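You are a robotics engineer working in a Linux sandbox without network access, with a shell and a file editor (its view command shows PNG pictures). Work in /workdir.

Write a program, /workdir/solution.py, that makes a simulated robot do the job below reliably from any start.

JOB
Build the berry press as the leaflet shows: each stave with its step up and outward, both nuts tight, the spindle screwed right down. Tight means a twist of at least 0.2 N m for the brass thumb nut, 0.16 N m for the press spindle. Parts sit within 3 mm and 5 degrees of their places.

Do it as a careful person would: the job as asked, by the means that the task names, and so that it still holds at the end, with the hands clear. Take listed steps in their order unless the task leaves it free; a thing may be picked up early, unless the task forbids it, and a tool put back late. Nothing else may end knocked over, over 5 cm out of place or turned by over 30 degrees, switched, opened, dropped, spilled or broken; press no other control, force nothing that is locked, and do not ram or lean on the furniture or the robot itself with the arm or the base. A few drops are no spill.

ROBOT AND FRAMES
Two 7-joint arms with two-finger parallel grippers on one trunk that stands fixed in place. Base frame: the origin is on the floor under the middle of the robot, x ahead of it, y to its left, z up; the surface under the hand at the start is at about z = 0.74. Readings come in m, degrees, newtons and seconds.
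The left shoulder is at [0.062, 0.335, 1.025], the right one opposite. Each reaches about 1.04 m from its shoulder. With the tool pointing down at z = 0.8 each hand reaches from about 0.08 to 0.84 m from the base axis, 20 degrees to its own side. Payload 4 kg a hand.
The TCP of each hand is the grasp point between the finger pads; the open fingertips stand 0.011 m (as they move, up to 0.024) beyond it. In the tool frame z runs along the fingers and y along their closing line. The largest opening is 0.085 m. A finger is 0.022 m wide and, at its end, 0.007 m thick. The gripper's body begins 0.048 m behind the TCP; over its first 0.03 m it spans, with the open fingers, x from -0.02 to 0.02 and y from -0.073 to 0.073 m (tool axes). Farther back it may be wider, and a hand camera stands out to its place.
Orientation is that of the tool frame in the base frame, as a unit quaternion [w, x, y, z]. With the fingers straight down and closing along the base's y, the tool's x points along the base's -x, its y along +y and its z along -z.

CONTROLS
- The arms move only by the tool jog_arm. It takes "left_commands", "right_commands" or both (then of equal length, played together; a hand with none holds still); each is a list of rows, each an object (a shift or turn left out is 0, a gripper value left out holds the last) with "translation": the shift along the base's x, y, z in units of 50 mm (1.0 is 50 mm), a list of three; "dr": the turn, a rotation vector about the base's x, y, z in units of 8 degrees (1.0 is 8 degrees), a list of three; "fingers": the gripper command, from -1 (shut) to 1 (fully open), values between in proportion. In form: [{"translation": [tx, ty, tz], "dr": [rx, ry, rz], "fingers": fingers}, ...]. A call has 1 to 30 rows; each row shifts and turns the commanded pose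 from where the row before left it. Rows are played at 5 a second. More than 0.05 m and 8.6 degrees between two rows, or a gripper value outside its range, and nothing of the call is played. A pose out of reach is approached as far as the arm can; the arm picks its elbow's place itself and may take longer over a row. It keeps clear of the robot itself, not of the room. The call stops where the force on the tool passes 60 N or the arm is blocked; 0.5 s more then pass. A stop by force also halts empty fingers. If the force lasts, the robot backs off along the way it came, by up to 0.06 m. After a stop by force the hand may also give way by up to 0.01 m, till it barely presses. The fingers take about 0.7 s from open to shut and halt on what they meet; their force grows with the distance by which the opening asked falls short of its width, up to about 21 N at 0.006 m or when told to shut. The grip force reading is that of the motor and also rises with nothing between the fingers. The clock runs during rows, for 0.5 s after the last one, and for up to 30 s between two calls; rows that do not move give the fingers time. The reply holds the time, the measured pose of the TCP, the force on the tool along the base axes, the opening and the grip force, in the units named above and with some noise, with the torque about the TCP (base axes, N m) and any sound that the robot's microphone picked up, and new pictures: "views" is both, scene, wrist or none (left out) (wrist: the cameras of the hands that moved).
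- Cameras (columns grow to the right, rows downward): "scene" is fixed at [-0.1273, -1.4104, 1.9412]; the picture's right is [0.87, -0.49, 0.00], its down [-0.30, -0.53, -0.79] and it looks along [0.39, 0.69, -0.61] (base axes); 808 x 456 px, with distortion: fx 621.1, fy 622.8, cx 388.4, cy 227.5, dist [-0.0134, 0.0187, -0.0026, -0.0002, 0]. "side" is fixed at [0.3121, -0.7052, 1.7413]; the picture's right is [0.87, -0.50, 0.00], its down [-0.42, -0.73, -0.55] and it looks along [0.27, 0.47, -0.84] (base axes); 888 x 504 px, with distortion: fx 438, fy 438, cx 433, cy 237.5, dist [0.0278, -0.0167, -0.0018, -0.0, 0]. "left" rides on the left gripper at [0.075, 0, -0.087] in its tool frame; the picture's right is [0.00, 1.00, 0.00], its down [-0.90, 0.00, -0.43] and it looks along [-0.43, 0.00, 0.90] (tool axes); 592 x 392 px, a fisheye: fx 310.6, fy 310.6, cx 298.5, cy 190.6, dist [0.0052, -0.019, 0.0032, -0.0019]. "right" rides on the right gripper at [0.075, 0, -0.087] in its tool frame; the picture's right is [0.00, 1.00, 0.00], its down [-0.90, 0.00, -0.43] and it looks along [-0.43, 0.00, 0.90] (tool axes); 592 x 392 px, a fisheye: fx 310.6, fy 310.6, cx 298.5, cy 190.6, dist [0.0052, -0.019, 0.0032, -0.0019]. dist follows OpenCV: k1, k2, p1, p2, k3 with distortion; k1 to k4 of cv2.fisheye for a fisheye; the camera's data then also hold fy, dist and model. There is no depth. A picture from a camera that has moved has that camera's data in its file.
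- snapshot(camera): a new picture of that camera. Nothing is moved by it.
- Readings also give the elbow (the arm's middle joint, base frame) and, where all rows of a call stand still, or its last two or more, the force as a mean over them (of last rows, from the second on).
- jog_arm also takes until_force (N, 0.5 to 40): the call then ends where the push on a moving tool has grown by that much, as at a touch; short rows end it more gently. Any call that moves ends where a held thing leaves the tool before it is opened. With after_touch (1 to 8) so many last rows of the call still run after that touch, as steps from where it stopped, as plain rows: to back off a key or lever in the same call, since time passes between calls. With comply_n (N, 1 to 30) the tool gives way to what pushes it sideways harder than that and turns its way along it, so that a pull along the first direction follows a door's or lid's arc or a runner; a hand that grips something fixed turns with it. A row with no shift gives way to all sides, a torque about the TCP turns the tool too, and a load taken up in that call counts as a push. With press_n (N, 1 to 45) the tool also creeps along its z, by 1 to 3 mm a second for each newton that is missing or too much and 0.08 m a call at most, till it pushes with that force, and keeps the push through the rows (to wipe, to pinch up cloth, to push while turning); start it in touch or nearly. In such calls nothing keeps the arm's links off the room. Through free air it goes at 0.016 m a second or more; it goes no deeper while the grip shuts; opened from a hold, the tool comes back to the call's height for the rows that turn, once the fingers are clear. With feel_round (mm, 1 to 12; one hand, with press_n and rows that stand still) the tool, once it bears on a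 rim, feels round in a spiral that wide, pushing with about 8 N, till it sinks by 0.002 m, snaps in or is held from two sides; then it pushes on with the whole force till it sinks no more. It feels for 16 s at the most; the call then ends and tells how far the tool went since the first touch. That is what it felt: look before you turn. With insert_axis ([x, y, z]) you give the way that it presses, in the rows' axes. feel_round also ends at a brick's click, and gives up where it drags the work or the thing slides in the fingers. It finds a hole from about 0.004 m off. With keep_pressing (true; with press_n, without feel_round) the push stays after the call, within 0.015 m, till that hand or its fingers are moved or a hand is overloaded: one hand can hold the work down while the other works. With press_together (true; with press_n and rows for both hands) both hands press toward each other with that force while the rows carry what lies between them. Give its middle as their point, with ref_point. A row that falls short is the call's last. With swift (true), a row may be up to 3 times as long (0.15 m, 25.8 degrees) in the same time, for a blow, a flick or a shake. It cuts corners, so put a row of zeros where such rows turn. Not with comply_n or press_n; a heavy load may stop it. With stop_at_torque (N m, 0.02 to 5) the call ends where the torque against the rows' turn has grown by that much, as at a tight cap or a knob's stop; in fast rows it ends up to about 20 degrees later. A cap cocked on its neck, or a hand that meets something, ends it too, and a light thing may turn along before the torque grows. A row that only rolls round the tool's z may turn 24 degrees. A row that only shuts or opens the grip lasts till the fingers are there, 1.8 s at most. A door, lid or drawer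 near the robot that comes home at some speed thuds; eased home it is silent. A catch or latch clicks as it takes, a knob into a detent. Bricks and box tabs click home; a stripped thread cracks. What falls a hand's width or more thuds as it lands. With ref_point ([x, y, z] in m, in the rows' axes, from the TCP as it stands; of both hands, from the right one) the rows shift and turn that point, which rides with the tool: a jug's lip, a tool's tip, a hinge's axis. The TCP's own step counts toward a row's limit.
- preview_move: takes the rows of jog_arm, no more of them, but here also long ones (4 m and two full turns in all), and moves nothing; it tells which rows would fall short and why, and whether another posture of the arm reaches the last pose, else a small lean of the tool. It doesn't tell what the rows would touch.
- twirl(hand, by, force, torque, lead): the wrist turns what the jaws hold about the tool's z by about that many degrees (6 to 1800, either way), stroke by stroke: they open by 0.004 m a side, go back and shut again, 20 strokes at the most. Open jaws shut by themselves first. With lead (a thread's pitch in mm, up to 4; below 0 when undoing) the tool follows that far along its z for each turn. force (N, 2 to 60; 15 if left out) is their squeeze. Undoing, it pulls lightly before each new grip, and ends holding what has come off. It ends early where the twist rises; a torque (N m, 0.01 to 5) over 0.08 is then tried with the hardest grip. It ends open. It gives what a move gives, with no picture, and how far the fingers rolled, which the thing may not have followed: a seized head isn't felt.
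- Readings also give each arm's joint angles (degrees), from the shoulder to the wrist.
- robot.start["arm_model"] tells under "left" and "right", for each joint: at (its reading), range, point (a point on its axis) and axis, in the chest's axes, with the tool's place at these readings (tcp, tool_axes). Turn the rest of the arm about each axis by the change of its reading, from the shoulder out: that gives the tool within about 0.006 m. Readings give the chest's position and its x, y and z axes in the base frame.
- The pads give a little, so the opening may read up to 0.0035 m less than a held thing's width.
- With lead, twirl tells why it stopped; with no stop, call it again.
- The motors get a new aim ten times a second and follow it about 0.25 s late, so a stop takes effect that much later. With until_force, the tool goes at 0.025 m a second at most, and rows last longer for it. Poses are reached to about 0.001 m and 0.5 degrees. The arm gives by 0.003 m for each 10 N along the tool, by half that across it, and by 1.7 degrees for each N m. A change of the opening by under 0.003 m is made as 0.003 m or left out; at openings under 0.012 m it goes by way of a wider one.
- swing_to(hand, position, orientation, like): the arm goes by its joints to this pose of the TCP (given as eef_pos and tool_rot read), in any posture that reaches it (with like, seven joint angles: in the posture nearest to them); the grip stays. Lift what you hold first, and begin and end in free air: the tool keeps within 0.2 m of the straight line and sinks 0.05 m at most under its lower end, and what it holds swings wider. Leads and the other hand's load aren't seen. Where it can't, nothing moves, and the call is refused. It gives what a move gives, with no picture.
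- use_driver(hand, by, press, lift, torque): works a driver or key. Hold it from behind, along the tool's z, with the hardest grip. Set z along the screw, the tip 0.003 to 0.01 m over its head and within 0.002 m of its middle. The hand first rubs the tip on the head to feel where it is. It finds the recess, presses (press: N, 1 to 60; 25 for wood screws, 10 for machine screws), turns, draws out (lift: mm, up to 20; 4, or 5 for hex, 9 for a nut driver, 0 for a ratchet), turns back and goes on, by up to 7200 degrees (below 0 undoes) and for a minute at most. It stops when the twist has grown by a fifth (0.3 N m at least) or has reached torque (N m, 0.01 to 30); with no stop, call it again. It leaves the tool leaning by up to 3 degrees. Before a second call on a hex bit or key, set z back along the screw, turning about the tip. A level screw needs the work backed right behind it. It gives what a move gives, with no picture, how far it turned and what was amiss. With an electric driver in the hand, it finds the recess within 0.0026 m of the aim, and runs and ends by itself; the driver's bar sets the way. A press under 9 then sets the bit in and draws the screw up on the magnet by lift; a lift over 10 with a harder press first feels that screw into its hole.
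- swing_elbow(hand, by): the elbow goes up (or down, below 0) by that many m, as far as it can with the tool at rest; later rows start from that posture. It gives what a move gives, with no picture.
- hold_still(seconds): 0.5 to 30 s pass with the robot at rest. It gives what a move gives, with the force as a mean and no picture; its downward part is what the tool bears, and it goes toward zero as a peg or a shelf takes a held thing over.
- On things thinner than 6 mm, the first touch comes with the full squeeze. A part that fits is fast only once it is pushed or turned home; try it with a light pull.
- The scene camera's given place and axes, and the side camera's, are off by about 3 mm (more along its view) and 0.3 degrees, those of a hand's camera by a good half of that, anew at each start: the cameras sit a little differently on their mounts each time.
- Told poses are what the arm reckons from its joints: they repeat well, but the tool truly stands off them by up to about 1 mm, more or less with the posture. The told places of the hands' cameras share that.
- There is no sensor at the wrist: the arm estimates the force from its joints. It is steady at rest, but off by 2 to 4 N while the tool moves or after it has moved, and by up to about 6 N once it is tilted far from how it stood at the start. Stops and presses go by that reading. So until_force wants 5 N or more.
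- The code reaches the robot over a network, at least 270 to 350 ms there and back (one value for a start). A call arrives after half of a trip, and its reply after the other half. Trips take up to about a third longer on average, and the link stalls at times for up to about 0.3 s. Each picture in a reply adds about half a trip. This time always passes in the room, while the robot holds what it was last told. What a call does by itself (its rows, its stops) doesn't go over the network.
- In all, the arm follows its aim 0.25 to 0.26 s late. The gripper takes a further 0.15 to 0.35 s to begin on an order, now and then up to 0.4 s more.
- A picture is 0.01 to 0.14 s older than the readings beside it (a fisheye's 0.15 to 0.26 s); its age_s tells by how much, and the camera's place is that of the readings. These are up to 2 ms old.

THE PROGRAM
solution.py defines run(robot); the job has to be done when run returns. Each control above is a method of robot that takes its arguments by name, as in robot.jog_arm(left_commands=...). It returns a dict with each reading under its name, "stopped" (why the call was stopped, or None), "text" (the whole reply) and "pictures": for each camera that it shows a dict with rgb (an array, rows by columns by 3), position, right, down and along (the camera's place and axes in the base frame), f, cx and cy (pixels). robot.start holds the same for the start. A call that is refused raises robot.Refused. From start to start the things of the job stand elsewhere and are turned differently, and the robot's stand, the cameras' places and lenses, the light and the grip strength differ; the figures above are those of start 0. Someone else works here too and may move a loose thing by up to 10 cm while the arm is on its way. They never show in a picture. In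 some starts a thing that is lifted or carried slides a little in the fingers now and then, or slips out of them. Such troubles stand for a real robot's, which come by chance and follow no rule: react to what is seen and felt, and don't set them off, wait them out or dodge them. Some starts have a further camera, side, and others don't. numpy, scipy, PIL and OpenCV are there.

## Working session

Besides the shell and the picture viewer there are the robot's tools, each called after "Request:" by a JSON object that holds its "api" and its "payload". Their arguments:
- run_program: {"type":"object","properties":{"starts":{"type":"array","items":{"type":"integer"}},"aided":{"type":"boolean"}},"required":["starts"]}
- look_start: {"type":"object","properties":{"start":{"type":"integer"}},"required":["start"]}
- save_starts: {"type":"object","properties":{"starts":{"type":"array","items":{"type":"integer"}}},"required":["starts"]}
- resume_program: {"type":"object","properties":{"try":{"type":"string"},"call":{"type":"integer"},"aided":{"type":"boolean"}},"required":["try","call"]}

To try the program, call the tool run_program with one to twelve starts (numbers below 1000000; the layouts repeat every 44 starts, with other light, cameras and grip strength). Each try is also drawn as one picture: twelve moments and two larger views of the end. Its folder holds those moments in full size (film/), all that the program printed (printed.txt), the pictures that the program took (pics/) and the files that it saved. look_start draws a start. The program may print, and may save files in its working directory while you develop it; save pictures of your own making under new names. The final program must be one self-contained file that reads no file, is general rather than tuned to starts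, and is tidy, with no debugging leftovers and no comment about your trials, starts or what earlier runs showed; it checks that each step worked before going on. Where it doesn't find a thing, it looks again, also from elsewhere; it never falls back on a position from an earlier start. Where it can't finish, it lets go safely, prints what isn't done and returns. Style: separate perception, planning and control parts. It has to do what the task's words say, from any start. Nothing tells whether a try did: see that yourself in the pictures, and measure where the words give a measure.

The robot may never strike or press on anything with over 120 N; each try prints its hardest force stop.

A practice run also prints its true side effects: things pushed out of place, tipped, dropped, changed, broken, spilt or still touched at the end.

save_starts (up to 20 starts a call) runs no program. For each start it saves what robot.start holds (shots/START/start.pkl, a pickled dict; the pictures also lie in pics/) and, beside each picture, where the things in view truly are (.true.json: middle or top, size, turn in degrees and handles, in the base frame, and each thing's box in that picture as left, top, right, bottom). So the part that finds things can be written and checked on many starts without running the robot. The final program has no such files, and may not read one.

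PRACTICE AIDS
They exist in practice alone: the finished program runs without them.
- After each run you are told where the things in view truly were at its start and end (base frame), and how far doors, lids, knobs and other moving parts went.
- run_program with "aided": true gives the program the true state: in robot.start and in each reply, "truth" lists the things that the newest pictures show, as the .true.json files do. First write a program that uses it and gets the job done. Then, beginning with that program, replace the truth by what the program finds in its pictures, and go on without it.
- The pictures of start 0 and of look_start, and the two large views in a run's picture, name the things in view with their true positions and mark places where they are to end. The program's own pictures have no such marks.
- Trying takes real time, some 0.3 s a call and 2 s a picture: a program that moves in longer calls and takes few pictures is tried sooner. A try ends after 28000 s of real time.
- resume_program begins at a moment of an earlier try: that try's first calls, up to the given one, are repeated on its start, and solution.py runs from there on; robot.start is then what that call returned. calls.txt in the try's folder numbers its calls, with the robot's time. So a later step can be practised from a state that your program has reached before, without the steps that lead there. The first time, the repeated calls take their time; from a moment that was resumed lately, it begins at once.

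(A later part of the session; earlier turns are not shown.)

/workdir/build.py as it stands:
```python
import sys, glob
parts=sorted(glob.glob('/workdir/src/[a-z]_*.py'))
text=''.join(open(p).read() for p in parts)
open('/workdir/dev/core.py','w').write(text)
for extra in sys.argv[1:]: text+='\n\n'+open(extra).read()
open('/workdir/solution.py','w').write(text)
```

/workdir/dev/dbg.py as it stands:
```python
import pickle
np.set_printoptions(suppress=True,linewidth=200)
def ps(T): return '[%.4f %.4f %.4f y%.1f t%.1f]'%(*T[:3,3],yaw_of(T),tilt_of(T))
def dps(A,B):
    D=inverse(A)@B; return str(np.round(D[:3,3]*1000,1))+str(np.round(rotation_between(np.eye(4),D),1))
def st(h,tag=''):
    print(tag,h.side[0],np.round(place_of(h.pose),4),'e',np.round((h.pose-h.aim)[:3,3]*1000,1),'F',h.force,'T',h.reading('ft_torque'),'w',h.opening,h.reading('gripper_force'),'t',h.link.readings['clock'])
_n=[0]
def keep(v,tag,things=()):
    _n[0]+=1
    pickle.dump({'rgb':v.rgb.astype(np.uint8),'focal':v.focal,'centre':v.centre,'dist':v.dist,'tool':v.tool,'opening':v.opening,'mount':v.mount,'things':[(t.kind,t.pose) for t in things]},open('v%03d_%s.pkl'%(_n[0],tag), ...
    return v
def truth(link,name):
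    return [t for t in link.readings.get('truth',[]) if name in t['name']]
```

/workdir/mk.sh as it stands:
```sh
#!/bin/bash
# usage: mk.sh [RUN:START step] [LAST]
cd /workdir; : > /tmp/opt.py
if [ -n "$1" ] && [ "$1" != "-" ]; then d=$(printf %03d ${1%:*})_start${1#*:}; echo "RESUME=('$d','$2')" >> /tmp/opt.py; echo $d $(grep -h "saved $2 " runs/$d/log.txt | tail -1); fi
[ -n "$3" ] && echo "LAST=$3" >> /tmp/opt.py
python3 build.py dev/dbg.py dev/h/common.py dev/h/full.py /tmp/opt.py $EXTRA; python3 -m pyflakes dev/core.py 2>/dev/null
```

```bash
cd /workdir; cat src/g_skills.py; cat dev/h/full.py dev/h/common.py dev/h/drops.py
```

```text
PARK = {"left": tool_pose((0.24, 0.5, 1.08), 45), "right": tool_pose((0.24, -0.5, 1.08), -45)}
HOVER = 0.05
SEARCH = np.vstack([[(0, 0, 0)] * 2, ring(1, 0, 4), ring(1.5, 0, 4, 45), ring(2.2, 0, 8)])


class Worker:
    """The two hands' skills: getting about, looking, taking, seating and letting go."""

    def __init__(self, robot):
        self.link = Link(robot)
        self.hands = {side: Hand(self.link, side) for side in SHOULDER}
        self.scene = Scene()
        self.surveys, self.tried_grips = 0, []

    # ---- Getting about

    def partner(self, hand):
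        return self.hands["left" if hand.side == "right" else "right"]

    def surroundings(self, hand):
        other = self.partner(hand)
        return np.vstack([self.scene.obstacles(), other.body.at(other.pose).surface(0.012)])

    def travel(self, hand, target):
        hand.move(*(load_route if hand.load else route)(hand.side, hand.aim, target, hand.body, self.surroundings(hand)))

    def adjust(self, hand, opening):
        """Opens or shuts the empty fingers, higher up if they would meet something here."""
        swept = joined(*(gripper(np.eye(4), width) for width in np.linspace(hand.opening, opening, 5)))
        points = self.surroundings(hand)
        rise = next((z for z in steps(0, 0.2, 0.02) if clearance(swept, raised(hand.aim, z), points) > 0.004), 0)
        if rise:
            self.travel(hand, eased(hand.side, raised(hand.aim, rise)))
        hand.set_opening(opening)

    def park(self, hand):
        if gap(hand.aim, PARK[hand.side]) > 0.02:
            self.travel(hand, PARK[hand.side])
        if np.abs(wrap(np.subtract(hand.reading("joint angles"), easy_joints(hand.side, hand.aim)))).max() > 50:
            hand.swing(PARK[hand.side])

    def use(self, side):
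        """This hand, with the other one out of its way."""
        hand = self.hands[side]
        self.park(self.partner(hand))
        return hand

    def swing_clear(self, hand):
        """Parks a hand without a planned way: straight up, then by its joints."""
        hand.aim = hand.pose
        hand.go(within_reach(hand.side, raised(hand.aim, max(0.0, PARK[hand.side][2, 3] - hand.aim[2, 3]))), pace=STEADY)
        hand.swing(PARK[hand.side])

    def withdraw(self, hand):
        """Lifts a hand out of wherever it was stopped, and puts away what it still holds."""
        points = self.scene.obstacles()
        hand.aim = hand.pose
        rise = next((z for z in steps(0, 0.24, 0.02) if clearance(hand.body, raised(hand.aim, z), points) > 0.025), 0.1)
        stuck = hand.touch(rise * UP, 14, SLOW)
        hand.aim = hand.pose
        if hand.empty:
            hand.load = None
        if hand.load and stuck:
            self.let_go(hand, draw=HOVER)
        elif hand.load:
            self.put_away(hand)
        try:
            self.park(hand)
        except Trouble:
            self.swing_clear(hand)

    def clear_hands(self):
        """Leaves both hands empty and parked."""
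        for hand in sorted(self.hands.values(), key=lambda hand: hand.load is not None):
            self.withdraw(hand)

    # ---- Looking

    def survey(self):
        """Looks over the whole table with both hands, each time from other places."""
        views = []
        for side in SHOULDER:
            hand = self.use(side)
            hand.set_opening(MAX_OPENING)
            for pose in lookouts(side, self.surveys):
                if clearance(hand.body, pose, self.scene.obstacles()) > 0.021:
                    self.travel(hand, pose)
                    views.append(hand.look())
        self.surveys += 1
        self.scene.update(Survey(views))
        for name in LOOSE:
            if self.surveys > 1 and name not in self.scene.things and kind_of(name) in COLOURS:
                self.track_down(name, views)

    def track_down(self, name, views):
        """Searches for a part that has fallen, with close views of where it seems to be or else of the press."""
        looked = []
        while True:
            found = Hunt(views, kind_of(name), self.scene.others(name), self.scene.table).find() if views else self.scene[name]
            self.scene.things.pop(name, None)
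            if found is not None:
                self.scene.things[name] = found
            point = apply(self.scene["base"].pose, (0, 0, 0.05)) if found is None else middle_of(found)
            if len(looked) == 3 or any(np.linalg.norm(point - other) < 0.05 for other in looked):
                return
            looked.append(point)
            views = views + self.look_about(point)

    def look_about(self, point):
        """Close views of a point from both sides and from beyond."""
        hand = self.use(min(SHOULDER, key=lambda side: gap(frame(SHOULDER[side]), frame(point))))
        views = []
        for offset in ((0, 0.11, 0), (0.08, 0, 0), (0, -0.11, 0)):
            with contextlib.suppress(NoWay):
                views += self.look_round(hand, apply(frame(point, azimuth(hand.side, point)), offset), 0.22, (0,))
        return views

    def look_round(self, hand, point, distance=0.25, turns=(-45, 45)):
        """Views of a point with the empty hand turned these ways."""
        self.adjust(hand, MAX_OPENING)
        views = []
        for turn in turns:
            self.travel(hand, choose_viewpoint(hand.side, point, turn, distance, hand.body, self.surroundings(hand)))
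            views.append(hand.look())
        return views

    def calibrate(self, hand):
        """Finds how the hand's camera sits on its mount, from the holes of the empty pan."""
        pan = self.scene["pan"]
        views = self.look_round(hand, apply(pan.pose, (0, 0, PAN_PLATE)), turns=(-85, 0, 85))
        hand.mount, pan.pose = calibrate_mount(views, pan, self.scene.others("pan"))

    def measure(self, name, views):
        """Corrects a thing's pose in the scene from close views."""
        held = [hand.carried for hand in self.hands.values() if hand.load]
        fit = locate(self.scene[name], views, self.scene.others(name) + held)
        if not fit.good(0.4):
            raise Trouble(f"the {name} is not seen where it was")
        self.scene.put(name, fit.pose)

    def measure_load(self, hand, views):
        """Corrects how the load sits in the fingers; the first view is the hand's own."""
        if hand.empty:
            raise Trouble(f"the {hand.load_name} has slipped out of the fingers")
        tool = views[0].tool
        fit = locate_held(hand.load.at(tool @ hand.load.pose), views, self.scene.others())
        if fit.count >= 12 and fit.support < 0.25:
            raise Trouble(f"the {hand.load_name} is not seen in the fingers")
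        if fit.good(0.4):
            hand.load.pose = inverse(tool) @ fit.pose
        if gap(hand.load.pose, inverse(hand.grip.pose)) > 0.02:
            raise Trouble(f"the {hand.load_name} has slid far in the fingers")

    # ---- Taking and letting go

    def reach_for(self, hand, name, grip, look=True):
        """Brings the open fingers round a thing, as a rule after a close look at it."""
        thing = self.scene[name]
        self.adjust(hand, grip.opening)
        self.travel(hand, within_reach(hand.side, backed(thing.pose @ grip.pose, HOVER)))
        if look:
            self.measure(name, [hand.look()])
        pose = thing.pose @ grip.pose
        near = backed(pose, 0.022)
        hand.move(near)
        hand.settle(near)
        if hand.touch(0.022 * pose[:3, 2], 10, SLOW) and (place_of(pose) - place_of(hand.pose)) @ pose[:3, 2] > 0.003:
            hand.move(backed(hand.aim, HOVER), pace=STEADY)
            raise Trouble(f"the fingers met something on the way to the {name}")

    def close_on(self, hand, name, grip):
        hand.set_opening(0)
        if not hand.spans(grip.width):
            hand.set_opening(grip.opening)
            hand.move(backed(hand.aim, HOVER), pace=STEADY)
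            raise Trouble(f"the fingers did not get hold of the {name}")
        thing, self.scene.handled = self.scene.things.pop(name), name
        miss = inverse(hand.pose) @ thing.pose @ grip.pose
        held = frame((miss[0, 3], 0, miss[2, 3])) @ inverse(grip.pose)
        hand.load, hand.load_name, hand.grip = thing.at(held), name, grip

    def take(self, hand, name, grip):
        """Grips a thing, lifts it, sees how it sits in the fingers, and puts it back if it sits badly.
        If this is not the first try, a mishap even before the grip calls for a close search."""
        thing, in_rack = self.scene[name], name in self.scene.riders("rack")
        if self.tried_grips:
            self.scene.handled = name
        self.tried_grips.append((hand.side, thing.pose @ grip.pose))
        self.reach_for(hand, name, grip)
        self.close_on(hand, name, grip)
        hand.move(raised(hand.aim, 0.03), pace=0.01)
        try:
            if not in_rack:
                self.measure_load(hand, [hand.look()])
        except Trouble:
            if not hand.empty:
                hand.touch(-0.03 * UP, pace=SLOW)
                self.let_go(hand, thing.pose, HOVER)
            raise

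    def let_go(self, hand, pose=None, draw=0.035):
        """Opens and draws back. The scene gets the load at `pose`, else where the hand had it."""
        thing = hand.carried if pose is None else hand.load.at(pose)
        self.scene.things[hand.load_name], hand.load = thing, None
        hand.set_opening(hand.grip.loose)
        if draw:
            hand.move(backed(hand.aim, draw), pace=0.01)

    def set_down(self, hand, spot):
        """Puts the load on the table at this pose."""
        self.travel(hand, raised(hand.pose_for(spot), 0.035))
        self.measure_load(hand, [hand.look()])
        hand.move(raised(hand.pose_for(spot), 0.015), pace=STEADY)
        hand.touch(-0.025 * UP, pace=SLOW)
        self.let_go(hand, spot, HOVER)

    def set_aside(self, name, kept_clear=np.zeros((0, 3))):
        """Moves a part to a handy, free place on the table, and stands it up if it lies."""
        for _ in range(3):
            plan = plan_move(self.scene[name], self.scene.obstacles(name), kept_clear, self.scene.table, self.tried_grips)
            if plan:
                break
            self.drag_clear(name)
        else:
            raise Trouble(f"no hand can move the {name}")
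        side, grip, spot = plan
        hand, usual = self.use(side), tilt_of(REST_POSES[kind_of(name)][0])
        upset = any(abs(tilt_of(pose) - usual) > 5 for pose in (self.scene[name].pose, spot))
        self.take(hand, name, grip)
        self.set_down(hand, spot)
        if upset:
            self.track_down(name, [])
        else:
            self.scene.handled = None

    def drag_clear(self, name):
        """Draws a part that cannot be gripped where it lies toward more room, with the shut fingers pressed on it."""
        side, pose, shift = plan_drag(self.scene[name], self.scene.obstacles(name), self.scene.table)
        hand = self.use(side)
        self.adjust(hand, 0)
        self.travel(hand, backed(pose, 0.03))
        if hand.touch(0.045 * pose[:3, 2], 6, SLOW):
            hand.go(shifted(hand.aim, shift), pace=0.004, press_n=6)
            self.scene.put(name, shifted(self.scene[name].pose, shift))
        hand.move(backed(hand.aim, HOVER), pace=0.01)
        self.scene.handled = name
        self.track_down(name, [])

    def slide(self, hand, name, grip, goal):
        """Grips a part and slides it the little way to its goal."""
        self.reach_for(hand, name, grip, look=False)
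        hand.set_opening(0)
        if hand.spans(grip.width):
            target = raised(goal @ grip.pose, hand.pose[2, 3] - (goal @ grip.pose)[2, 3])
            hand.go(goal @ inverse(self.scene[name].pose) @ hand.aim, pace=CREEP)
            hand.settle(target, place_of(inverse(grip.pose)), span=SLOT_RADIUS * (name == "pan"))
            self.scene.put(name, goal)
        hand.set_opening(grip.opening)
        hand.move(backed(hand.aim, HOVER), pace=0.01)

    def put_away(self, hand):
        """Sets the load down on a free place by feel, however it may sit in the fingers by now."""
        spot = plan_put_away(hand.side, hand.load, hand.grip, self.scene.obstacles(), self.scene.table)
        self.travel(hand, within_reach(hand.side, raised(hand.pose_for(spot), 0.12)))
        with contextlib.suppress(Trouble):
            self.measure_load(hand, [hand.look()])
        hand.go(raised(hand.pose_for(spot), 0.06), pace=SLOW, until_force=8)
        hand.touch(-0.07 * UP, pace=SLOW)
        self.let_go(hand, spot, HOVER)

    def seat(self, hand, line_up, entry, enough, step=0.001):
        """Lowers the load into a close fit, trying round about where it catches.

        `line_up()` looks and gives the load's goal. It can first catch at the height `entry`
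        over that goal, and is taken to be in once it is less than `enough` over it.
        """
        for attempt, offset in enumerate(SEARCH):
            if attempt in (0, 1, 6, 10):
                goal = line_up()
            hover = raised(hand.pose_for(shifted(goal, offset * step)), entry + 0.003)
            hand.move(raised(hover, 0.003), hover, pace=0.01)
            hand.settle(hover, place_of(hand.load.pose))
            hand.touch(-(entry + 0.003 - enough + 0.004) * UP)
            if hand.carried.pose[2, 3] - goal[2, 3] < enough:
                return goal
            hand.move(raised(hand.aim, hover[2, 3] + 0.003 - hand.aim[2, 3]), pace=SLOW)
        raise Trouble(f"the {hand.load_name} does not go into its place")

    def bottom_out(self, hand, goal, slack=0.003):
        """Lowers the seated load till it rests, which has to be within `slack` of its goal."""
        for push in range(8):
            before = hand.carried.pose[2, 3] - goal[2, 3]
            hand.touch(-(before + 0.006) * UP, min(8 + 2.5 * push, 14), CREEP if push else SLOW)
            over = hand.carried.pose[2, 3] - goal[2, 3]
            if over < 0.003 or (push >= 2 and before - over < 0.001):
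                break
        if over > slack:
            self.measure_load(hand, [hand.look()])
        if hand.carried.pose[2, 3] - goal[2, 3] > slack:
            raise Trouble(f"the {hand.load_name} does not go all the way down")

    def rub_on(self, hand, point):
        """Presses lightly on a point with the shut fingers and moves them in small circles."""
        self.adjust(hand, 0)
        above = backed(tool_pose(point, azimuth(hand.side, point)), fingertip(0) + 0.025)
        self.travel(hand, above)
        if hand.touch(-0.03 * UP, 10, SLOW):
            hand.follow([shifted(hand.aim, offset) for offset in (*ring(0.002, 0, 8), *ring(0.003, 0, 8), (0, 0, 0))], press_n=7)
        hand.move(above, pace=STEADY)

    # ---- Both hands together

    def carry(self, grips, poses, **options):
        """Both hands take the base through these poses. Gives the reason if they stopped early."""
        for first in range(0, len(poses), MAX_ROWS):
            plans = {side: rows_along(self.hands[side].aim, [pose @ grip for pose in poses[first:first + MAX_ROWS]])
                     for side, grip in grips.items()}
            stopped = self.link.call("jog_arm", **{f"{side}_commands": plans[side][0] for side in plans}, **options)["stopped"]
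            for side, hand in self.hands.items():
                hand.aim = hand.pose if stopped else plans[side][1]
            if stopped:
                return stopped
        return None

    def set_both(self, opening):
        self.link.call("jog_arm", **{f"{side}_commands": [finger_row(opening)] for side in SHOULDER})

    def carry_base(self, site):
        """Lifts the base by its two rods and sets it down at the site."""
        base = self.scene["base"]
        grips = plan_carry(base, site, self.scene.obstacles("base"))
        self.use("left")
        for side, grip in grips.items():
            self.reach_for(self.hands[side], "base", grip, look=side == "left")
        start = base.pose
        holds = {side: inverse(start) @ hand.aim for side, hand in self.hands.items()}
        count = max(2, math.ceil(gap(start, site) / 0.008), math.ceil(abs(wrap(yaw_of(site) - yaw_of(start))) / 3))
        way = ([raised(start, z) for z in steps(0, CARRY_HEIGHT, 0.006)]
               + [raised(blend(start, site, share), CARRY_HEIGHT) for share in np.linspace(0, 1, count + 1)]
               + [raised(site, z) for z in steps(0.012, CARRY_HEIGHT, 0.006)[::-1]])
        self.set_both(0)
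        stopped = "did not get hold of its rods"
        if all(hand.spans(0.008) for hand in self.hands.values()):
            stopped = self.carry(holds, way)
            now = self.hands["left"].aim @ inverse(holds["left"])
            self.carry(holds, [raised(now, -z) for z in steps(0, now[2, 3] - TABLE_Z + 0.003, 0.002)], until_force=10)
        now = self.hands["left"].pose @ inverse(holds["left"])
        self.scene.put("base", frame((*now[:2, 3], TABLE_Z), yaw_of(now)))
        self.set_both(grips["left"].opening)
        for hand in self.hands.values():
            hand.move(backed(hand.aim, 0.06), pace=STEADY)
        self.clear_hands()
        if stopped:
            raise Trouble(f"the hands with the base {stopped}")
import traceback
RESUME=None; LAST=99; FIRST=[0]
fit_pose=_fit
def _wrap(name):
    f=globals()[name]
    def g(thing,views,*a,**k):
        r=f(thing,views,*a,**k); log(name,thing.kind,len(views),dps(thing.pose,r.pose),'%.2f'%r.support,r.count,'<'+sys._getframe(1).f_code.co_name); return r
    globals()[name]=g
import sys
for _n_ in ('locate','locate_held','locate_on_axis','locate_hanging'): _wrap(_n_)
_pr=presence
def presence(t,*a):
    r=_pr(t,*a); log('presence',t.kind,'%.2f'%r); return r
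_cal=calibrate_mount
def calibrate_mount(*a):
    m,p=_cal(*a); log('mount',dps(np.eye(4),m),ps(p)); return m,p
_take=Worker.close_on
_lr=locate_rack
def locate_rack(rack,views):
    log('rack',len(views),['%.2f'%fit_outline(filled_rack(rack.pose@frame(yaw=t),STAVE_FACES),views,ON_TABLE,(),None,NEAR).support for t in (0,180)]); r=_lr(rack,views); log('rack',dps(rack.pose,r.pose)); return r
_se=Hand.settle
def settle(self,target,point=(0,0,0),*a,**k):
    c=CALLS[0]; a0=self.aim; m0=apply(self.pose,point)-apply(target,point); _se(self,target,point,*a,**k)
    log('settle',CALLS[0]-c,np.round(1000*m0,1),np.round(1000*(apply(self.pose,point)-apply(target,point)),1),np.round(1000*(apply(self.aim,point)-apply(a0,point)),1))
Hand.settle=settle
def close_on(self,hand,name,grip):
    log('grip',name,hand.side,'miss',np.round(1000*(place_of(hand.pose)-place_of(self.scene[name].pose@grip.pose)),1),ps(hand.aim),'lean%.0f'%(180-tilt_of(hand.aim))); _take(self,hand,name,grip); log('opening',hand.opening)
Worker.close_on=close_on
_tw=Hand.twirl
def twirl(self,by,*a):
    r=_tw(self,by,*a); log('twirl',round(by),r,{k:v for k,v in brief(self.link.readings).items()}); return r
Hand.twirl=twirl
_ts=Hand.twist
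def twist(self):
    r=_ts(self); log('twist',r); return r
Hand.twist=twist
_up=Scene.update
def update(self,survey):
    old={n:t.pose for n,t in self.things.items()}; _up(self,survey)
    log('survey',' '.join('%s%s'%(n,ps(t.pose)) for n,t in self.things.items() if (n not in old and 'stave' not in n) or (n in old and gap(old[n],t.pose)>0.001)),'MISSING',[n for n in LOOSE if n not in self.things])
Scene.update=update
_ti=Trouble.__init__
def _init(self,*a):
    Exception.__init__(self,*a)
    if sys._getframe(2).f_code.co_name!='low_route': log('TROUBLE',*a,'<',' '.join(f.name for f in traceback.extract_stack()[-6:-1]))
    if 'falls short' in a[0]:
        h=sys._getframe(1).f_locals['self']; log('SHORT',ps(h.pose),'want',ps(sys._getframe(1).f_locals['targets'][-1]),h.reading('joint angles'),np.round(easy_joints(h.side,h.pose)),repr(h.link.readings['text'][:300]))
Trouble.__init__=_init
_pe=Job.persist
def persist(self,step):
    global ATTEMPTS
    ATTEMPTS=globals().get('TRIES',8); return _pe(self,step)
Job.persist=persist
_ji=Job.__init__
def _jinit(self,robot):
    _ji(self,robot); JOB[0]=self
    if RESUME:
        restore(self,*RESUME)
        if RESUME[1][0]!='r': FIRST[0]=int(RESUME[1])+1
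        else:
            for l in open('/workdir/runs/%s/log.txt'%RESUME[0]):
                if '== step' in l: FIRST[0]=int(l.split()[3])
                if 'saved %s '%RESUME[1] in l: break
Job.__init__=_jinit
_steps=Job.steps
def _mk(job,k,title,step):
    def go():
        log('== step',k,title); step(); truths(job); save(job,str(k))
    return go
def _jsteps(self):
    return [(t,_mk(self,k,t,s)) for k,(t,s) in enumerate(_steps(self)) if (not RESUME or k>=FIRST[0]) and k<=LAST]
Job.steps=_jsteps

def truths(job):
    if 'truth' not in job.link.robot.start: return
    T=job.link.call('snapshot',camera='scene').get('truth',[])
    log('TRUTH',[(t['name'],t.get('centre'),t.get('yaw'),t.get('tilt')) for t in T])
_hf=Hunt.find
def hfind(self):
    t0=time.time(); r=_hf(self); log('hunt',self.kind,len(self.views),'NONE' if r is None else ps(r.pose)+' mid '+str(np.round(middle_of(r),3)),'%.0fs'%(time.time()-t0)); return r
Hunt.find=hfind
_pm=plan_move
def plan_move(thing,*a):
    r=_pm(thing,*a); log('plan_move',thing.kind,ps(thing.pose),'->',r and (r[0],ps(r[2]))); return r
_pd=plan_drag
def plan_drag(thing,*a):
    r=_pd(thing,*a); log('plan_drag',r[0],ps(r[1]),np.round(r[2],3)); return r
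_sv=Worker.survey
def survey(self):
    _sv(self)
    if self.surveys>1: truths(self); save(self,'r%d'%self.surveys)
Worker.survey=survey
import time,os
def tb(link,*names):
    r=link.call('snapshot',camera='scene')
    print([(t['centre'],t['yaw'],t['tilt']) for t in r.get('truth',[]) if any(n in t['name'] for n in names)])
def view_pose(point,yaw,h,back=0.03):
    return tool_pose(np.array([point[0],point[1],h])-back*heading(yaw),yaw)
CALLS=[0]; JOB=[None]; LOG=open('log.txt','w'); T0=time.time()
def log(*a): print('[%d]'%CALLS[0],*a,file=LOG,flush=True)
def say(*a): print('[%d]'%CALLS[0],*a); log(*a)
_call=Link.call
def call(self,control,**k):
    CALLS[0]+=1
    r=_call(self,control,**k)
    if r.get('stopped') and 'as much as was asked' not in r['stopped']: log('STOP',control,r['stopped'])
    if r.get('sound') or 'sound' in r['text'] or 'heard' in r['text']: log('SOUND',[l for l in r['text'].split('\n') if 'sound' in l or 'heard' in l])
    return r
Link.call=call
_look=Hand.look
def look(self):
    v=_look(self); j=JOB[0]; _n[0]=CALLS[0]-1
    keep(v,self.side[0],(j.scene.others()+[h.carried if h is not self else h.load.at(v.tool@h.load.pose) for h in j.hands.values() if h.load]) if j else [])
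    return v
Hand.look=look
_fit=fit_pose
def fit_pose(thing,views,*a,**k):
    f=_fit(thing,views,*a,**k); log('fit',thing.kind,dps(thing.pose,f.pose),'%.2f'%f.support,f.count); return f
_touch=Hand.touch
def touch(self,way,*a,**k):
    z=self.pose[2,3]; r=_touch(self,way,*a,**k); log('touch',np.round(np.array(way)*1000,1),r,'went %.1f'%(1000*(self.pose[2,3]-z)),ps(self.carried.pose) if self.load else ps(self.pose),self.force); return r
Hand.touch=touch
def save(job,tag):
    d=dict(calls=CALLS[0],things={n:(t.kind,t.pose) for n,t in job.scene.things.items()},
           hands={s:dict(aim=h.aim,mount=h.mount,load=h.load and (h.load.kind,h.load.pose),name=h.load_name,grip=h.grip and h.grip.__dict__) for s,h in job.hands.items()},
           scene={k:v for k,v in job.scene.__dict__.items() if k!='things'},
           job={k:v for k,v in job.__dict__.items() if k not in('link','hands','scene')})
    pickle.dump(d,open('s_%s.pkl'%tag,'wb')); log('saved',tag,'clock',job.link.readings['clock'],'real %.0f'%(time.time()-T0))
def restore(job,run,tag):
    import glob
    d=pickle.load(open('/workdir/runs/%s/s_%s.pkl'%(run,tag),'rb')); CALLS[0]=d['calls']; JOB[0]=job
    job.scene.things={n:Thing(k,p) for n,(k,p) in d['things'].items()}; job.scene.__dict__.update(d['scene']); job.__dict__.update(d['job'])
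    for s,e in d['hands'].items():
        h=job.hands[s]; h.aim,h.mount,h.load_name=e['aim'],e['mount'],e['name']; h.load=e['load'] and Thing(*e['load'])
        if e['grip']: h.grip=Grip.__new__(Grip); h.grip.__dict__.update(e['grip'])
def held_fit(job,hand,free=(0.002,0.002,0.002,3,3,3),z=0.012):
    v=hand.look()
    t=hand.load.at(v.tool@hand.load.pose)
    f=fit_outline(t,[v],free,job.scene.others(),CONTRAST.get(t.kind),(8,4,3,2),v.tool@frame((0,0,z)))
    return v,f
def txt(r): say(r['text'][:r['text'].find('clock')] if 'clock' in r['text'] else r['text'], r.get('stopped'))
def brief(r): return {k:v for k,v in r.items() if k not in('text','pictures','truth') and not k.startswith(('left','right','chest'))}
def nutz(hand,base,y,guess):
    v=hand.look()
    n=Thing('nut',base.pose@frame((0,y,ROD_TOP+guess)),[Tube(0.0128,(0.001,0.0135),'brass')])
    f=fit_outline(n,[v],(0.0003,0.0003,0.006,0,0,0),(),None,(8,5,3,2)); z=f.pose[2,3]-TABLE_Z-ROD_TOP; say('nut z %.1f %.2f'%(z*1000,f.support)); return z
def spfit(job,hands,guess,free=(0.001,0.001,0.005,2,2,8)):
    vs=[h.look() for h in hands]
    f=fit_outline(Thing('spindle',guess),vs,free,job.scene.others('spindle'),None,(10,6,4,3,2)); say('spindle',ps(f.pose),'%.2f'%f.support); return f.pose
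import random
RATE=globals().get('RATE',0.15); _R=[None]
_co=Worker.close_on
def close_on(self,hand,name,grip):
    _co(self,hand,name,grip)
    if _R[0] is None: _R[0]=random.Random(int(1e4*self.link.robot.start['left_eef_pos'][0])+CALLS[0]+globals().get('SEED',0))
    r=_R[0]; rate=RATE*(0.6 if 'stave' in name else 1.4)
    hand.doom=(r.uniform(0.01,0.03) if r.random()<0.2 else r.uniform(0.03,0.45)) if r.random()<rate else None
Worker.close_on=close_on
_fo=Hand.follow
def follow(self,poses,**o):
    if not self.load or getattr(self,'doom',None) is None or o: return _fo(self,poses,**o)
    d=np.cumsum([np.linalg.norm(place_of(b)-place_of(a)) for a,b in zip([self.aim,*poses],poses)])
    if not len(d) or d[-1]<self.doom:
        self.doom-=d[-1] if len(d) else 0; return _fo(self,poses,**o)
    k=int(np.argmax(d>=self.doom)); self.doom=None
    if k>25: _fo(self,poses[:k-5]); poses=poses[k-5:]; k=5
    rows,end=rows_along(self.aim,poses[:k+1])
    for r in rows[max(0,k-1):]: r.update(finger_row(min(0.085,self.opening+0.012)))
    r=self.play(rows); self.aim=self.pose
    log('DROP',self.load_name,ps(self.carried.pose),r['stopped'])
    self.rest(3); self.set_opening(0)
    return 'dropped it (harness)'
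Hand.follow=follow
```

Request:
{"api": "resume_program", "payload": {"try": "068_start63", "call": 212}}

```text
start 63: the program ran to its end; ended at 724 s after 92 calls; force stops 0; side effects: none; picture: runs/069_start63/film.png
truly, at the start (base frame, m): press base middle [0.656, -0.017, 0.836], turned -89.0 degrees; juice pan middle [0.67, 0.22, 0.755], turned -95.0 degrees; basket stave middle [0.691, -0.205, 0.792], turned -107.0 degrees; basket stave middle [0.679, -0.246, 0.792], turned -107.0 degrees; basket stave middle [0.667, -0.286, 0.792], turned -107.0 degrees; basket stave middle [0.655, -0.326, 0.792], turned -107.0 degrees; basket stave middle [0.643, -0.366, 0.792], turned -107.0 degrees; basket stave middle [0.741, -0.22, 0.792], turned -107.0 degrees; basket stave middle [0.729, -0.261, 0.792], turned -107.0 degrees; basket stave middle [0.717, -0.301, 0.792], turned -107.0 degrees; basket stave middle [0.705, -0.341, 0.792], turned -107.0 degrees; basket stave middle [0.692, -0.381, 0.792], turned -107.0 degrees; green hoop middle [0.591, 0.374, 0.748], turned -15.0 degrees; press stamp middle [0.442, 0.304, 0.788], turned 75.0 degrees; press post middle [0.477, 0.14, 0.802], turned -161.0 degrees; press post middle [0.472, 0.423, 0.802], turned 123.0 degrees
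truly, at the end (base frame, m): press base middle [0.481, 0.0, 0.836], turned -89.0 degrees; juice pan middle [0.465, -0.001, 0.783], turned -89.0 degrees; basket stave middle [0.691, -0.205, 0.792], turned -107.0 degrees; basket stave middle [0.679, -0.246, 0.792], turned -107.0 degrees; basket stave middle [0.667, -0.286, 0.792], turned -107.0 degrees; basket stave middle [0.655, -0.326, 0.792], turned -107.0 degrees; basket stave middle [0.643, -0.366, 0.792], turned -107.0 degrees; basket stave middle [0.741, -0.22, 0.792], turned -107.0 degrees; basket stave middle [0.729, -0.261, 0.792], turned -107.0 degrees; basket stave middle [0.717, -0.301, 0.792], turned -107.0 degrees; basket stave middle [0.705, -0.341, 0.792], turned -107.0 degrees; basket stave middle [0.692, -0.381, 0.792], turned -107.0 degrees; green hoop middle [0.591, 0.374, 0.748], turned -15.0 degrees; press stamp middle [0.442, 0.304, 0.788], turned 75.0 degrees; press post middle [0.516, 0.214, 0.802], turned -129.0 degrees; press post middle [0.472, 0.423, 0.802], turned 123.0 degrees
Trouble: the pan is not seen where it was.
The press is built.
```

```bash
cd /workdir; grep -v TRUTH runs/069_start63/log.txt | grep -v "^\[[0-9]*\] fit " | cut -c1-220 | head -70; grep -v TRUTH runs/068_start63/log.txt | grep -n "post" | cut -c1-260 | head
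```

```text
[212] == step 2 the pan
[217] locate base 2 [-0.5 -1.6  0. ][0.  0.  0.4] 0.77 910 <measure
[220] locate pan 1 [ 0. -7.  0.][0. 0. 9.] 0.25 72 <measure
[220] TROUBLE the pan is not seen where it was < insert obtain take reach_for measure
[221] touch [0. 0. 0.] False went 0.0 [0.2408 0.5004 1.0804 y45.0 t179.8] [-0.8 -0.8  0.8]
[222] touch [0. 0. 0.] False went 0.0 [0.5892 -0.0114 0.8162 y-39.8 t149.9] [ 0.4 -0.6  1. ]
[248] survey  MISSING ['pan']
[248] hunt pan 10 [0.6086 -0.0222 0.7548 y-168.7 t14.5] mid [ 0.597 -0.025  0.773] 7s
[257] hunt pan 13 [0.6092 -0.0234 0.7546 y-168.6 t14.6] mid [ 0.598 -0.026  0.773] 8s
[257] saved r4 clock 616.6 real 196
[257] == step 2 the pan
[263] locate base 2 [0.5 1.7 0. ][ 0.   0.  -0.5] 0.82 834 <measure
[266] locate pan 1 [ 1.8  1.  -0.4][-0.1  0.  -0.3] 1.00 72 <measure
[271] settle 4 [-0.3 -0.5  0.6] [-0.9 -0.1 -0.4] [-0.3  0.  -0.2]
[272] touch [  5.8  -1.6 -21.2] False went -20.8 [0.6135 -0.0244 0.7870 y-6.5 t164.2] [-0.4  1.3  1.5]
[272] grip pan left miss [-0.2 -0.3 -0. ] [0.6133 -0.0241 0.7868 y-6.3 t164.2] lean16
[273] opening 0.0752
[275] locate_held pan 1 [-0.3  0.1  1.4][-0.1 -0.2  0.2] 1.00 72 <measure_load
[277] locate_held pan 1 [-0.1 -0.   0. ][-0.1  0.1  0. ] 1.00 72 <measure_load
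[277] locate base 1 [0.  0.8 0. ][ 0.  0. -0.] 0.84 441 <line_up
[280] settle 2 [-0.4  0.5  0.1] [-0.1 -0.1 -0. ] [ 0.  -0.2 -0.2]
[281] touch [ -0.  -0. -13.] False went -13.5 [0.4808 0.0001 0.7695 y-178.5 t0.2] [-0.2  2.  -2.8]
[283] touch [-0.  -0.  -7.5] True went -1.6 [0.4812 -0.0002 0.7679 y-178.5 t0.2] [ 0.8  1.2 -2.5]
[286] presence pan 1.00
[286] saved 2 clock 677.4 real 221
[286] == step 3 checking the cameras
[293] mount [-0.4 -0.5 -2.2][ 0. -0.  0.] [0.4811 -0.0005 0.7680 y-178.7 t0.0]
[301] mount [ 1.5 -1.9  0. ][0. 0. 0.] [0.4818 0.0007 0.7680 y-178.5 t0.0]
[301] saved 3 clock 715.2 real 237
[302] touch [0. 0. 0.] False went -0.2 [0.2400 0.4988 1.0793 y45.0 t179.7] [ 1.1 -0.6  1. ]
[303] touch [0. 0. 0.] False went 0.0 [0.4911 -0.0166 0.9472 y122.9 t180.0] [-2.4 -1.6  0.4]
2:[28] survey base[0.6549 -0.0125 0.7400 y-178.6 t0.0] leaflet[0.8417 0.0400 0.7400 y13.9 t0.0] rack[0.6918 -0.2896 0.7400 y163.4 t0.0] pan[0.6851 0.2179 0.7400 y174.1 t0.0] beam[0.4610 -0.0567 0.7400 y67.1 t0.0] hoop[0.5901 0.3735 0.7400 y0.0 t0.0] stamp[0.44
19:[81] plan_move post [0.4759 0.1404 0.7400 y0.4 t0.0] -> ('left', '[0.5150 0.2130 0.7400 y30.0 t0.0]')
20:[85] locate post 1 [ 1.2 -0.3  0. ][ 0.   0.  -2.5] 0.84 188 <measure
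23:[89] grip post 1 left miss [-0.2  1.2 -0.1] [0.4767 0.1398 0.8435 y-32.1 t180.0] lean0
25:[92] locate_held post 1 [-0.6 -0.2 -0.4][-0.2  0.3  0. ] 0.76 168 <measure_load
26:[94] locate_held post 1 [-0.1  0.  -0.4][-0.  -0.2  0. ] 0.79 168 <measure_load
```

```bash
cd /workdir; ./mk.sh
```

```text
(no output)
```

Request:
{"api": "run_program", "payload": {"starts": [75,71,63], "aided": true}}

```text
start 75: the program ran to its end; ended at 2088 s after 908 calls; force stops 0; side effects: none; picture: runs/070_start75/film.png
truly, at the start (base frame, m): press base middle [0.566, 0.01, 0.836], turned -89.0 degrees; juice pan middle [0.405, 0.399, 0.755], turned -148.0 degrees; basket stave middle [0.552, -0.196, 0.792], turned -83.0 degrees; basket stave middle [0.557, -0.238, 0.792], turned -83.0 degrees; basket stave middle [0.562, -0.28, 0.792], turned -83.0 degrees; basket stave middle [0.567, -0.322, 0.792], turned -83.0 degrees; basket stave middle [0.572, -0.363, 0.792], turned -83.0 degrees; basket stave middle [0.604, -0.19, 0.792], turned -83.0 degrees; basket stave middle [0.609, -0.232, 0.792], turned -83.0 degrees; basket stave middle [0.613, -0.274, 0.792], turned -83.0 degrees; basket stave middle [0.618, -0.316, 0.792], turned -83.0 degrees; basket stave middle [0.623, -0.357, 0.792], turned -83.0 degrees; green hoop middle [0.667, 0.373, 0.748], turned 85.0 degrees; press stamp middle [0.363, 0.011, 0.788], turned 100.0 degrees; press post middle [0.559, 0.227, 0.802], turned -153.0 degrees; press post middle [0.396, 0.139, 0.802], turned -92.0 degrees
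truly, at the end (base frame, m): press base middle [0.47, 0.001, 0.836], turned -89.0 degrees; juice pan middle [0.453, 0.0, 0.783], turned -89.0 degrees; basket stave middle [0.505, 0.027, 0.819], turned 127.0 degrees; basket stave middle [0.505, -0.024, 0.819], turned 55.0 degrees; basket stave middle [0.483, -0.041, 0.819], turned 19.0 degrees; basket stave middle [0.513, 0.001, 0.819], turned 91.0 degrees; basket stave middle [0.483, 0.043, 0.819], turned 163.0 degrees; basket stave middle [0.434, -0.025, 0.819], turned -54.0 degrees; basket stave middle [0.433, 0.026, 0.819], turned -124.0 degrees; basket stave middle [0.455, 0.043, 0.819], turned -161.0 degrees; basket stave middle [0.425, 0.0, 0.819], turned -89.0 degrees; basket stave middle [0.457, -0.042, 0.819], turned -17.0 degrees; green hoop middle [0.469, 0.001, 0.855], turned 59.0 degrees; press stamp middle [0.469, 0.001, 0.838], turned 131.0 degrees; press post middle [0.468, 0.101, 0.83], turned 173.0 degrees; press post middle [0.47, -0.099, 0.83], turned -127.0 degrees
The press is built.

start 71: the program ran to its end; ended at 2200 s after 911 calls; force stops 0; side effects: none; picture: runs/070_start71/film.png
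truly, at the start (base frame, m): press base middle [0.7, -0.124, 0.836], turned 93.0 degrees; juice pan middle [0.675, 0.122, 0.755], turned -93.0 degrees; basket stave middle [0.719, -0.328, 0.792], turned -117.0 degrees; basket stave middle [0.699, -0.366, 0.792], turned -117.0 degrees; basket stave middle [0.68, -0.403, 0.792], turned -117.0 degrees; basket stave middle [0.661, -0.44, 0.792], turned -117.0 degrees; basket stave middle [0.641, -0.478, 0.792], turned -117.0 degrees; basket stave middle [0.765, -0.352, 0.792], turned -117.0 degrees; basket stave middle [0.745, -0.39, 0.792], turned -117.0 degrees; basket stave middle [0.726, -0.427, 0.792], turned -117.0 degrees; basket stave middle [0.707, -0.464, 0.792], turned -117.0 degrees; basket stave middle [0.687, -0.502, 0.792], turned -117.0 degrees; green hoop middle [0.803, 0.332, 0.748], turned -55.0 degrees; press stamp middle [0.474, 0.233, 0.788], turned -94.0 degrees; press post middle [0.466, 0.052, 0.802], turned -30.0 degrees; press post middle [0.536, 0.379, 0.802], turned -168.0 degrees
truly, at the end (base frame, m): press base middle [0.478, 0.018, 0.836], turned 90.0 degrees; juice pan middle [0.494, 0.019, 0.783], turned 90.0 degrees; basket stave middle [0.492, -0.023, 0.819], turned 18.0 degrees; basket stave middle [0.442, -0.007, 0.819], turned -54.0 degrees; basket stave middle [0.434, 0.018, 0.819], turned -90.0 degrees; basket stave middle [0.442, 0.044, 0.819], turned -126.0 degrees; basket stave middle [0.464, 0.06, 0.819], turned -162.0 degrees; basket stave middle [0.491, 0.06, 0.819], turned 162.0 degrees; basket stave middle [0.513, 0.045, 0.819], turned 126.0 degrees; basket stave middle [0.521, 0.019, 0.819], turned 90.0 degrees; basket stave middle [0.513, -0.007, 0.819],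 turned 54.0 degrees; basket stave middle [0.464, -0.023, 0.819], turned -18.0 degrees; green hoop middle [0.477, 0.019, 0.855], turned -74.0 degrees; press stamp middle [0.477, 0.018, 0.838], turned -104.0 degrees; press post middle [0.478, 0.118, 0.83], turned -42.0 degrees; press post middle [0.477, -0.082, 0.83], turned 172.0 degrees
Trouble: the left hand stopped in row 7 (left hand): the held thing left the tool; the commanded pose is now the measured one.
The press is built.

start 63: the program ran to its end; ended at 2605 s after 1188 calls; force stops 0; side effects: none; picture: runs/070_start63/film.png
truly, at the start (base frame, m): press base middle [0.656, -0.017, 0.836], turned -89.0 degrees; juice pan middle [0.67, 0.22, 0.755], turned -95.0 degrees; basket stave middle [0.691, -0.205, 0.792], turned -107.0 degrees; basket stave middle [0.679, -0.246, 0.792], turned -107.0 degrees; basket stave middle [0.667, -0.286, 0.792], turned -107.0 degrees; basket stave middle [0.655, -0.326, 0.792], turned -107.0 degrees; basket stave middle [0.643, -0.366, 0.792], turned -107.0 degrees; basket stave middle [0.741, -0.22, 0.792], turned -107.0 degrees; basket stave middle [0.729, -0.261, 0.792], turned -107.0 degrees; basket stave middle [0.717, -0.301, 0.792], turned -107.0 degrees; basket stave middle [0.705, -0.341, 0.792], turned -107.0 degrees; basket stave middle [0.692, -0.381, 0.792], turned -107.0 degrees; green hoop middle [0.591, 0.374, 0.748], turned -15.0 degrees; press stamp middle [0.442, 0.304, 0.788], turned 75.0 degrees; press post middle [0.477, 0.14, 0.802], turned -161.0 degrees; press post middle [0.472, 0.423, 0.802], turned 123.0 degrees
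truly, at the end (base frame, m): press base middle [0.481, 0.001, 0.836], turned -89.0 degrees; juice pan middle [0.464, 0.0, 0.783], turned -89.0 degrees; basket stave middle [0.466, 0.042, 0.819], turned -161.0 degrees; basket stave middle [0.516, 0.027, 0.819], turned 127.0 degrees; basket stave middle [0.525, 0.002, 0.819], turned 92.0 degrees; basket stave middle [0.517, -0.024, 0.819], turned 55.0 degrees; basket stave middle [0.495, -0.041, 0.819], turned 20.0 degrees; basket stave middle [0.469, -0.041, 0.819], turned -17.0 degrees; basket stave middle [0.446, -0.026, 0.819], turned -53.0 degrees; basket stave middle [0.436, -0.001, 0.819], turned -88.0 degrees; basket stave middle [0.444, 0.026, 0.819], turned -125.0 degrees; basket stave middle [0.493, 0.043, 0.819], turned 163.0 degrees; green hoop middle [0.481, 0.002, 0.855], turned -43.0 degrees; press stamp middle [0.481, 0.001, 0.838], turned 42.0 degrees; press post middle [0.478, 0.101, 0.83], turned -141.0 degrees; press post middle [0.483, -0.099, 0.83], turned 99.0 degrees
Trouble: the right hand stopped in row 9 (right hand): the held thing left the tool; the commanded pose is now the measured one.
Trouble: the right hand falls short of its aim.
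The press is built.
```

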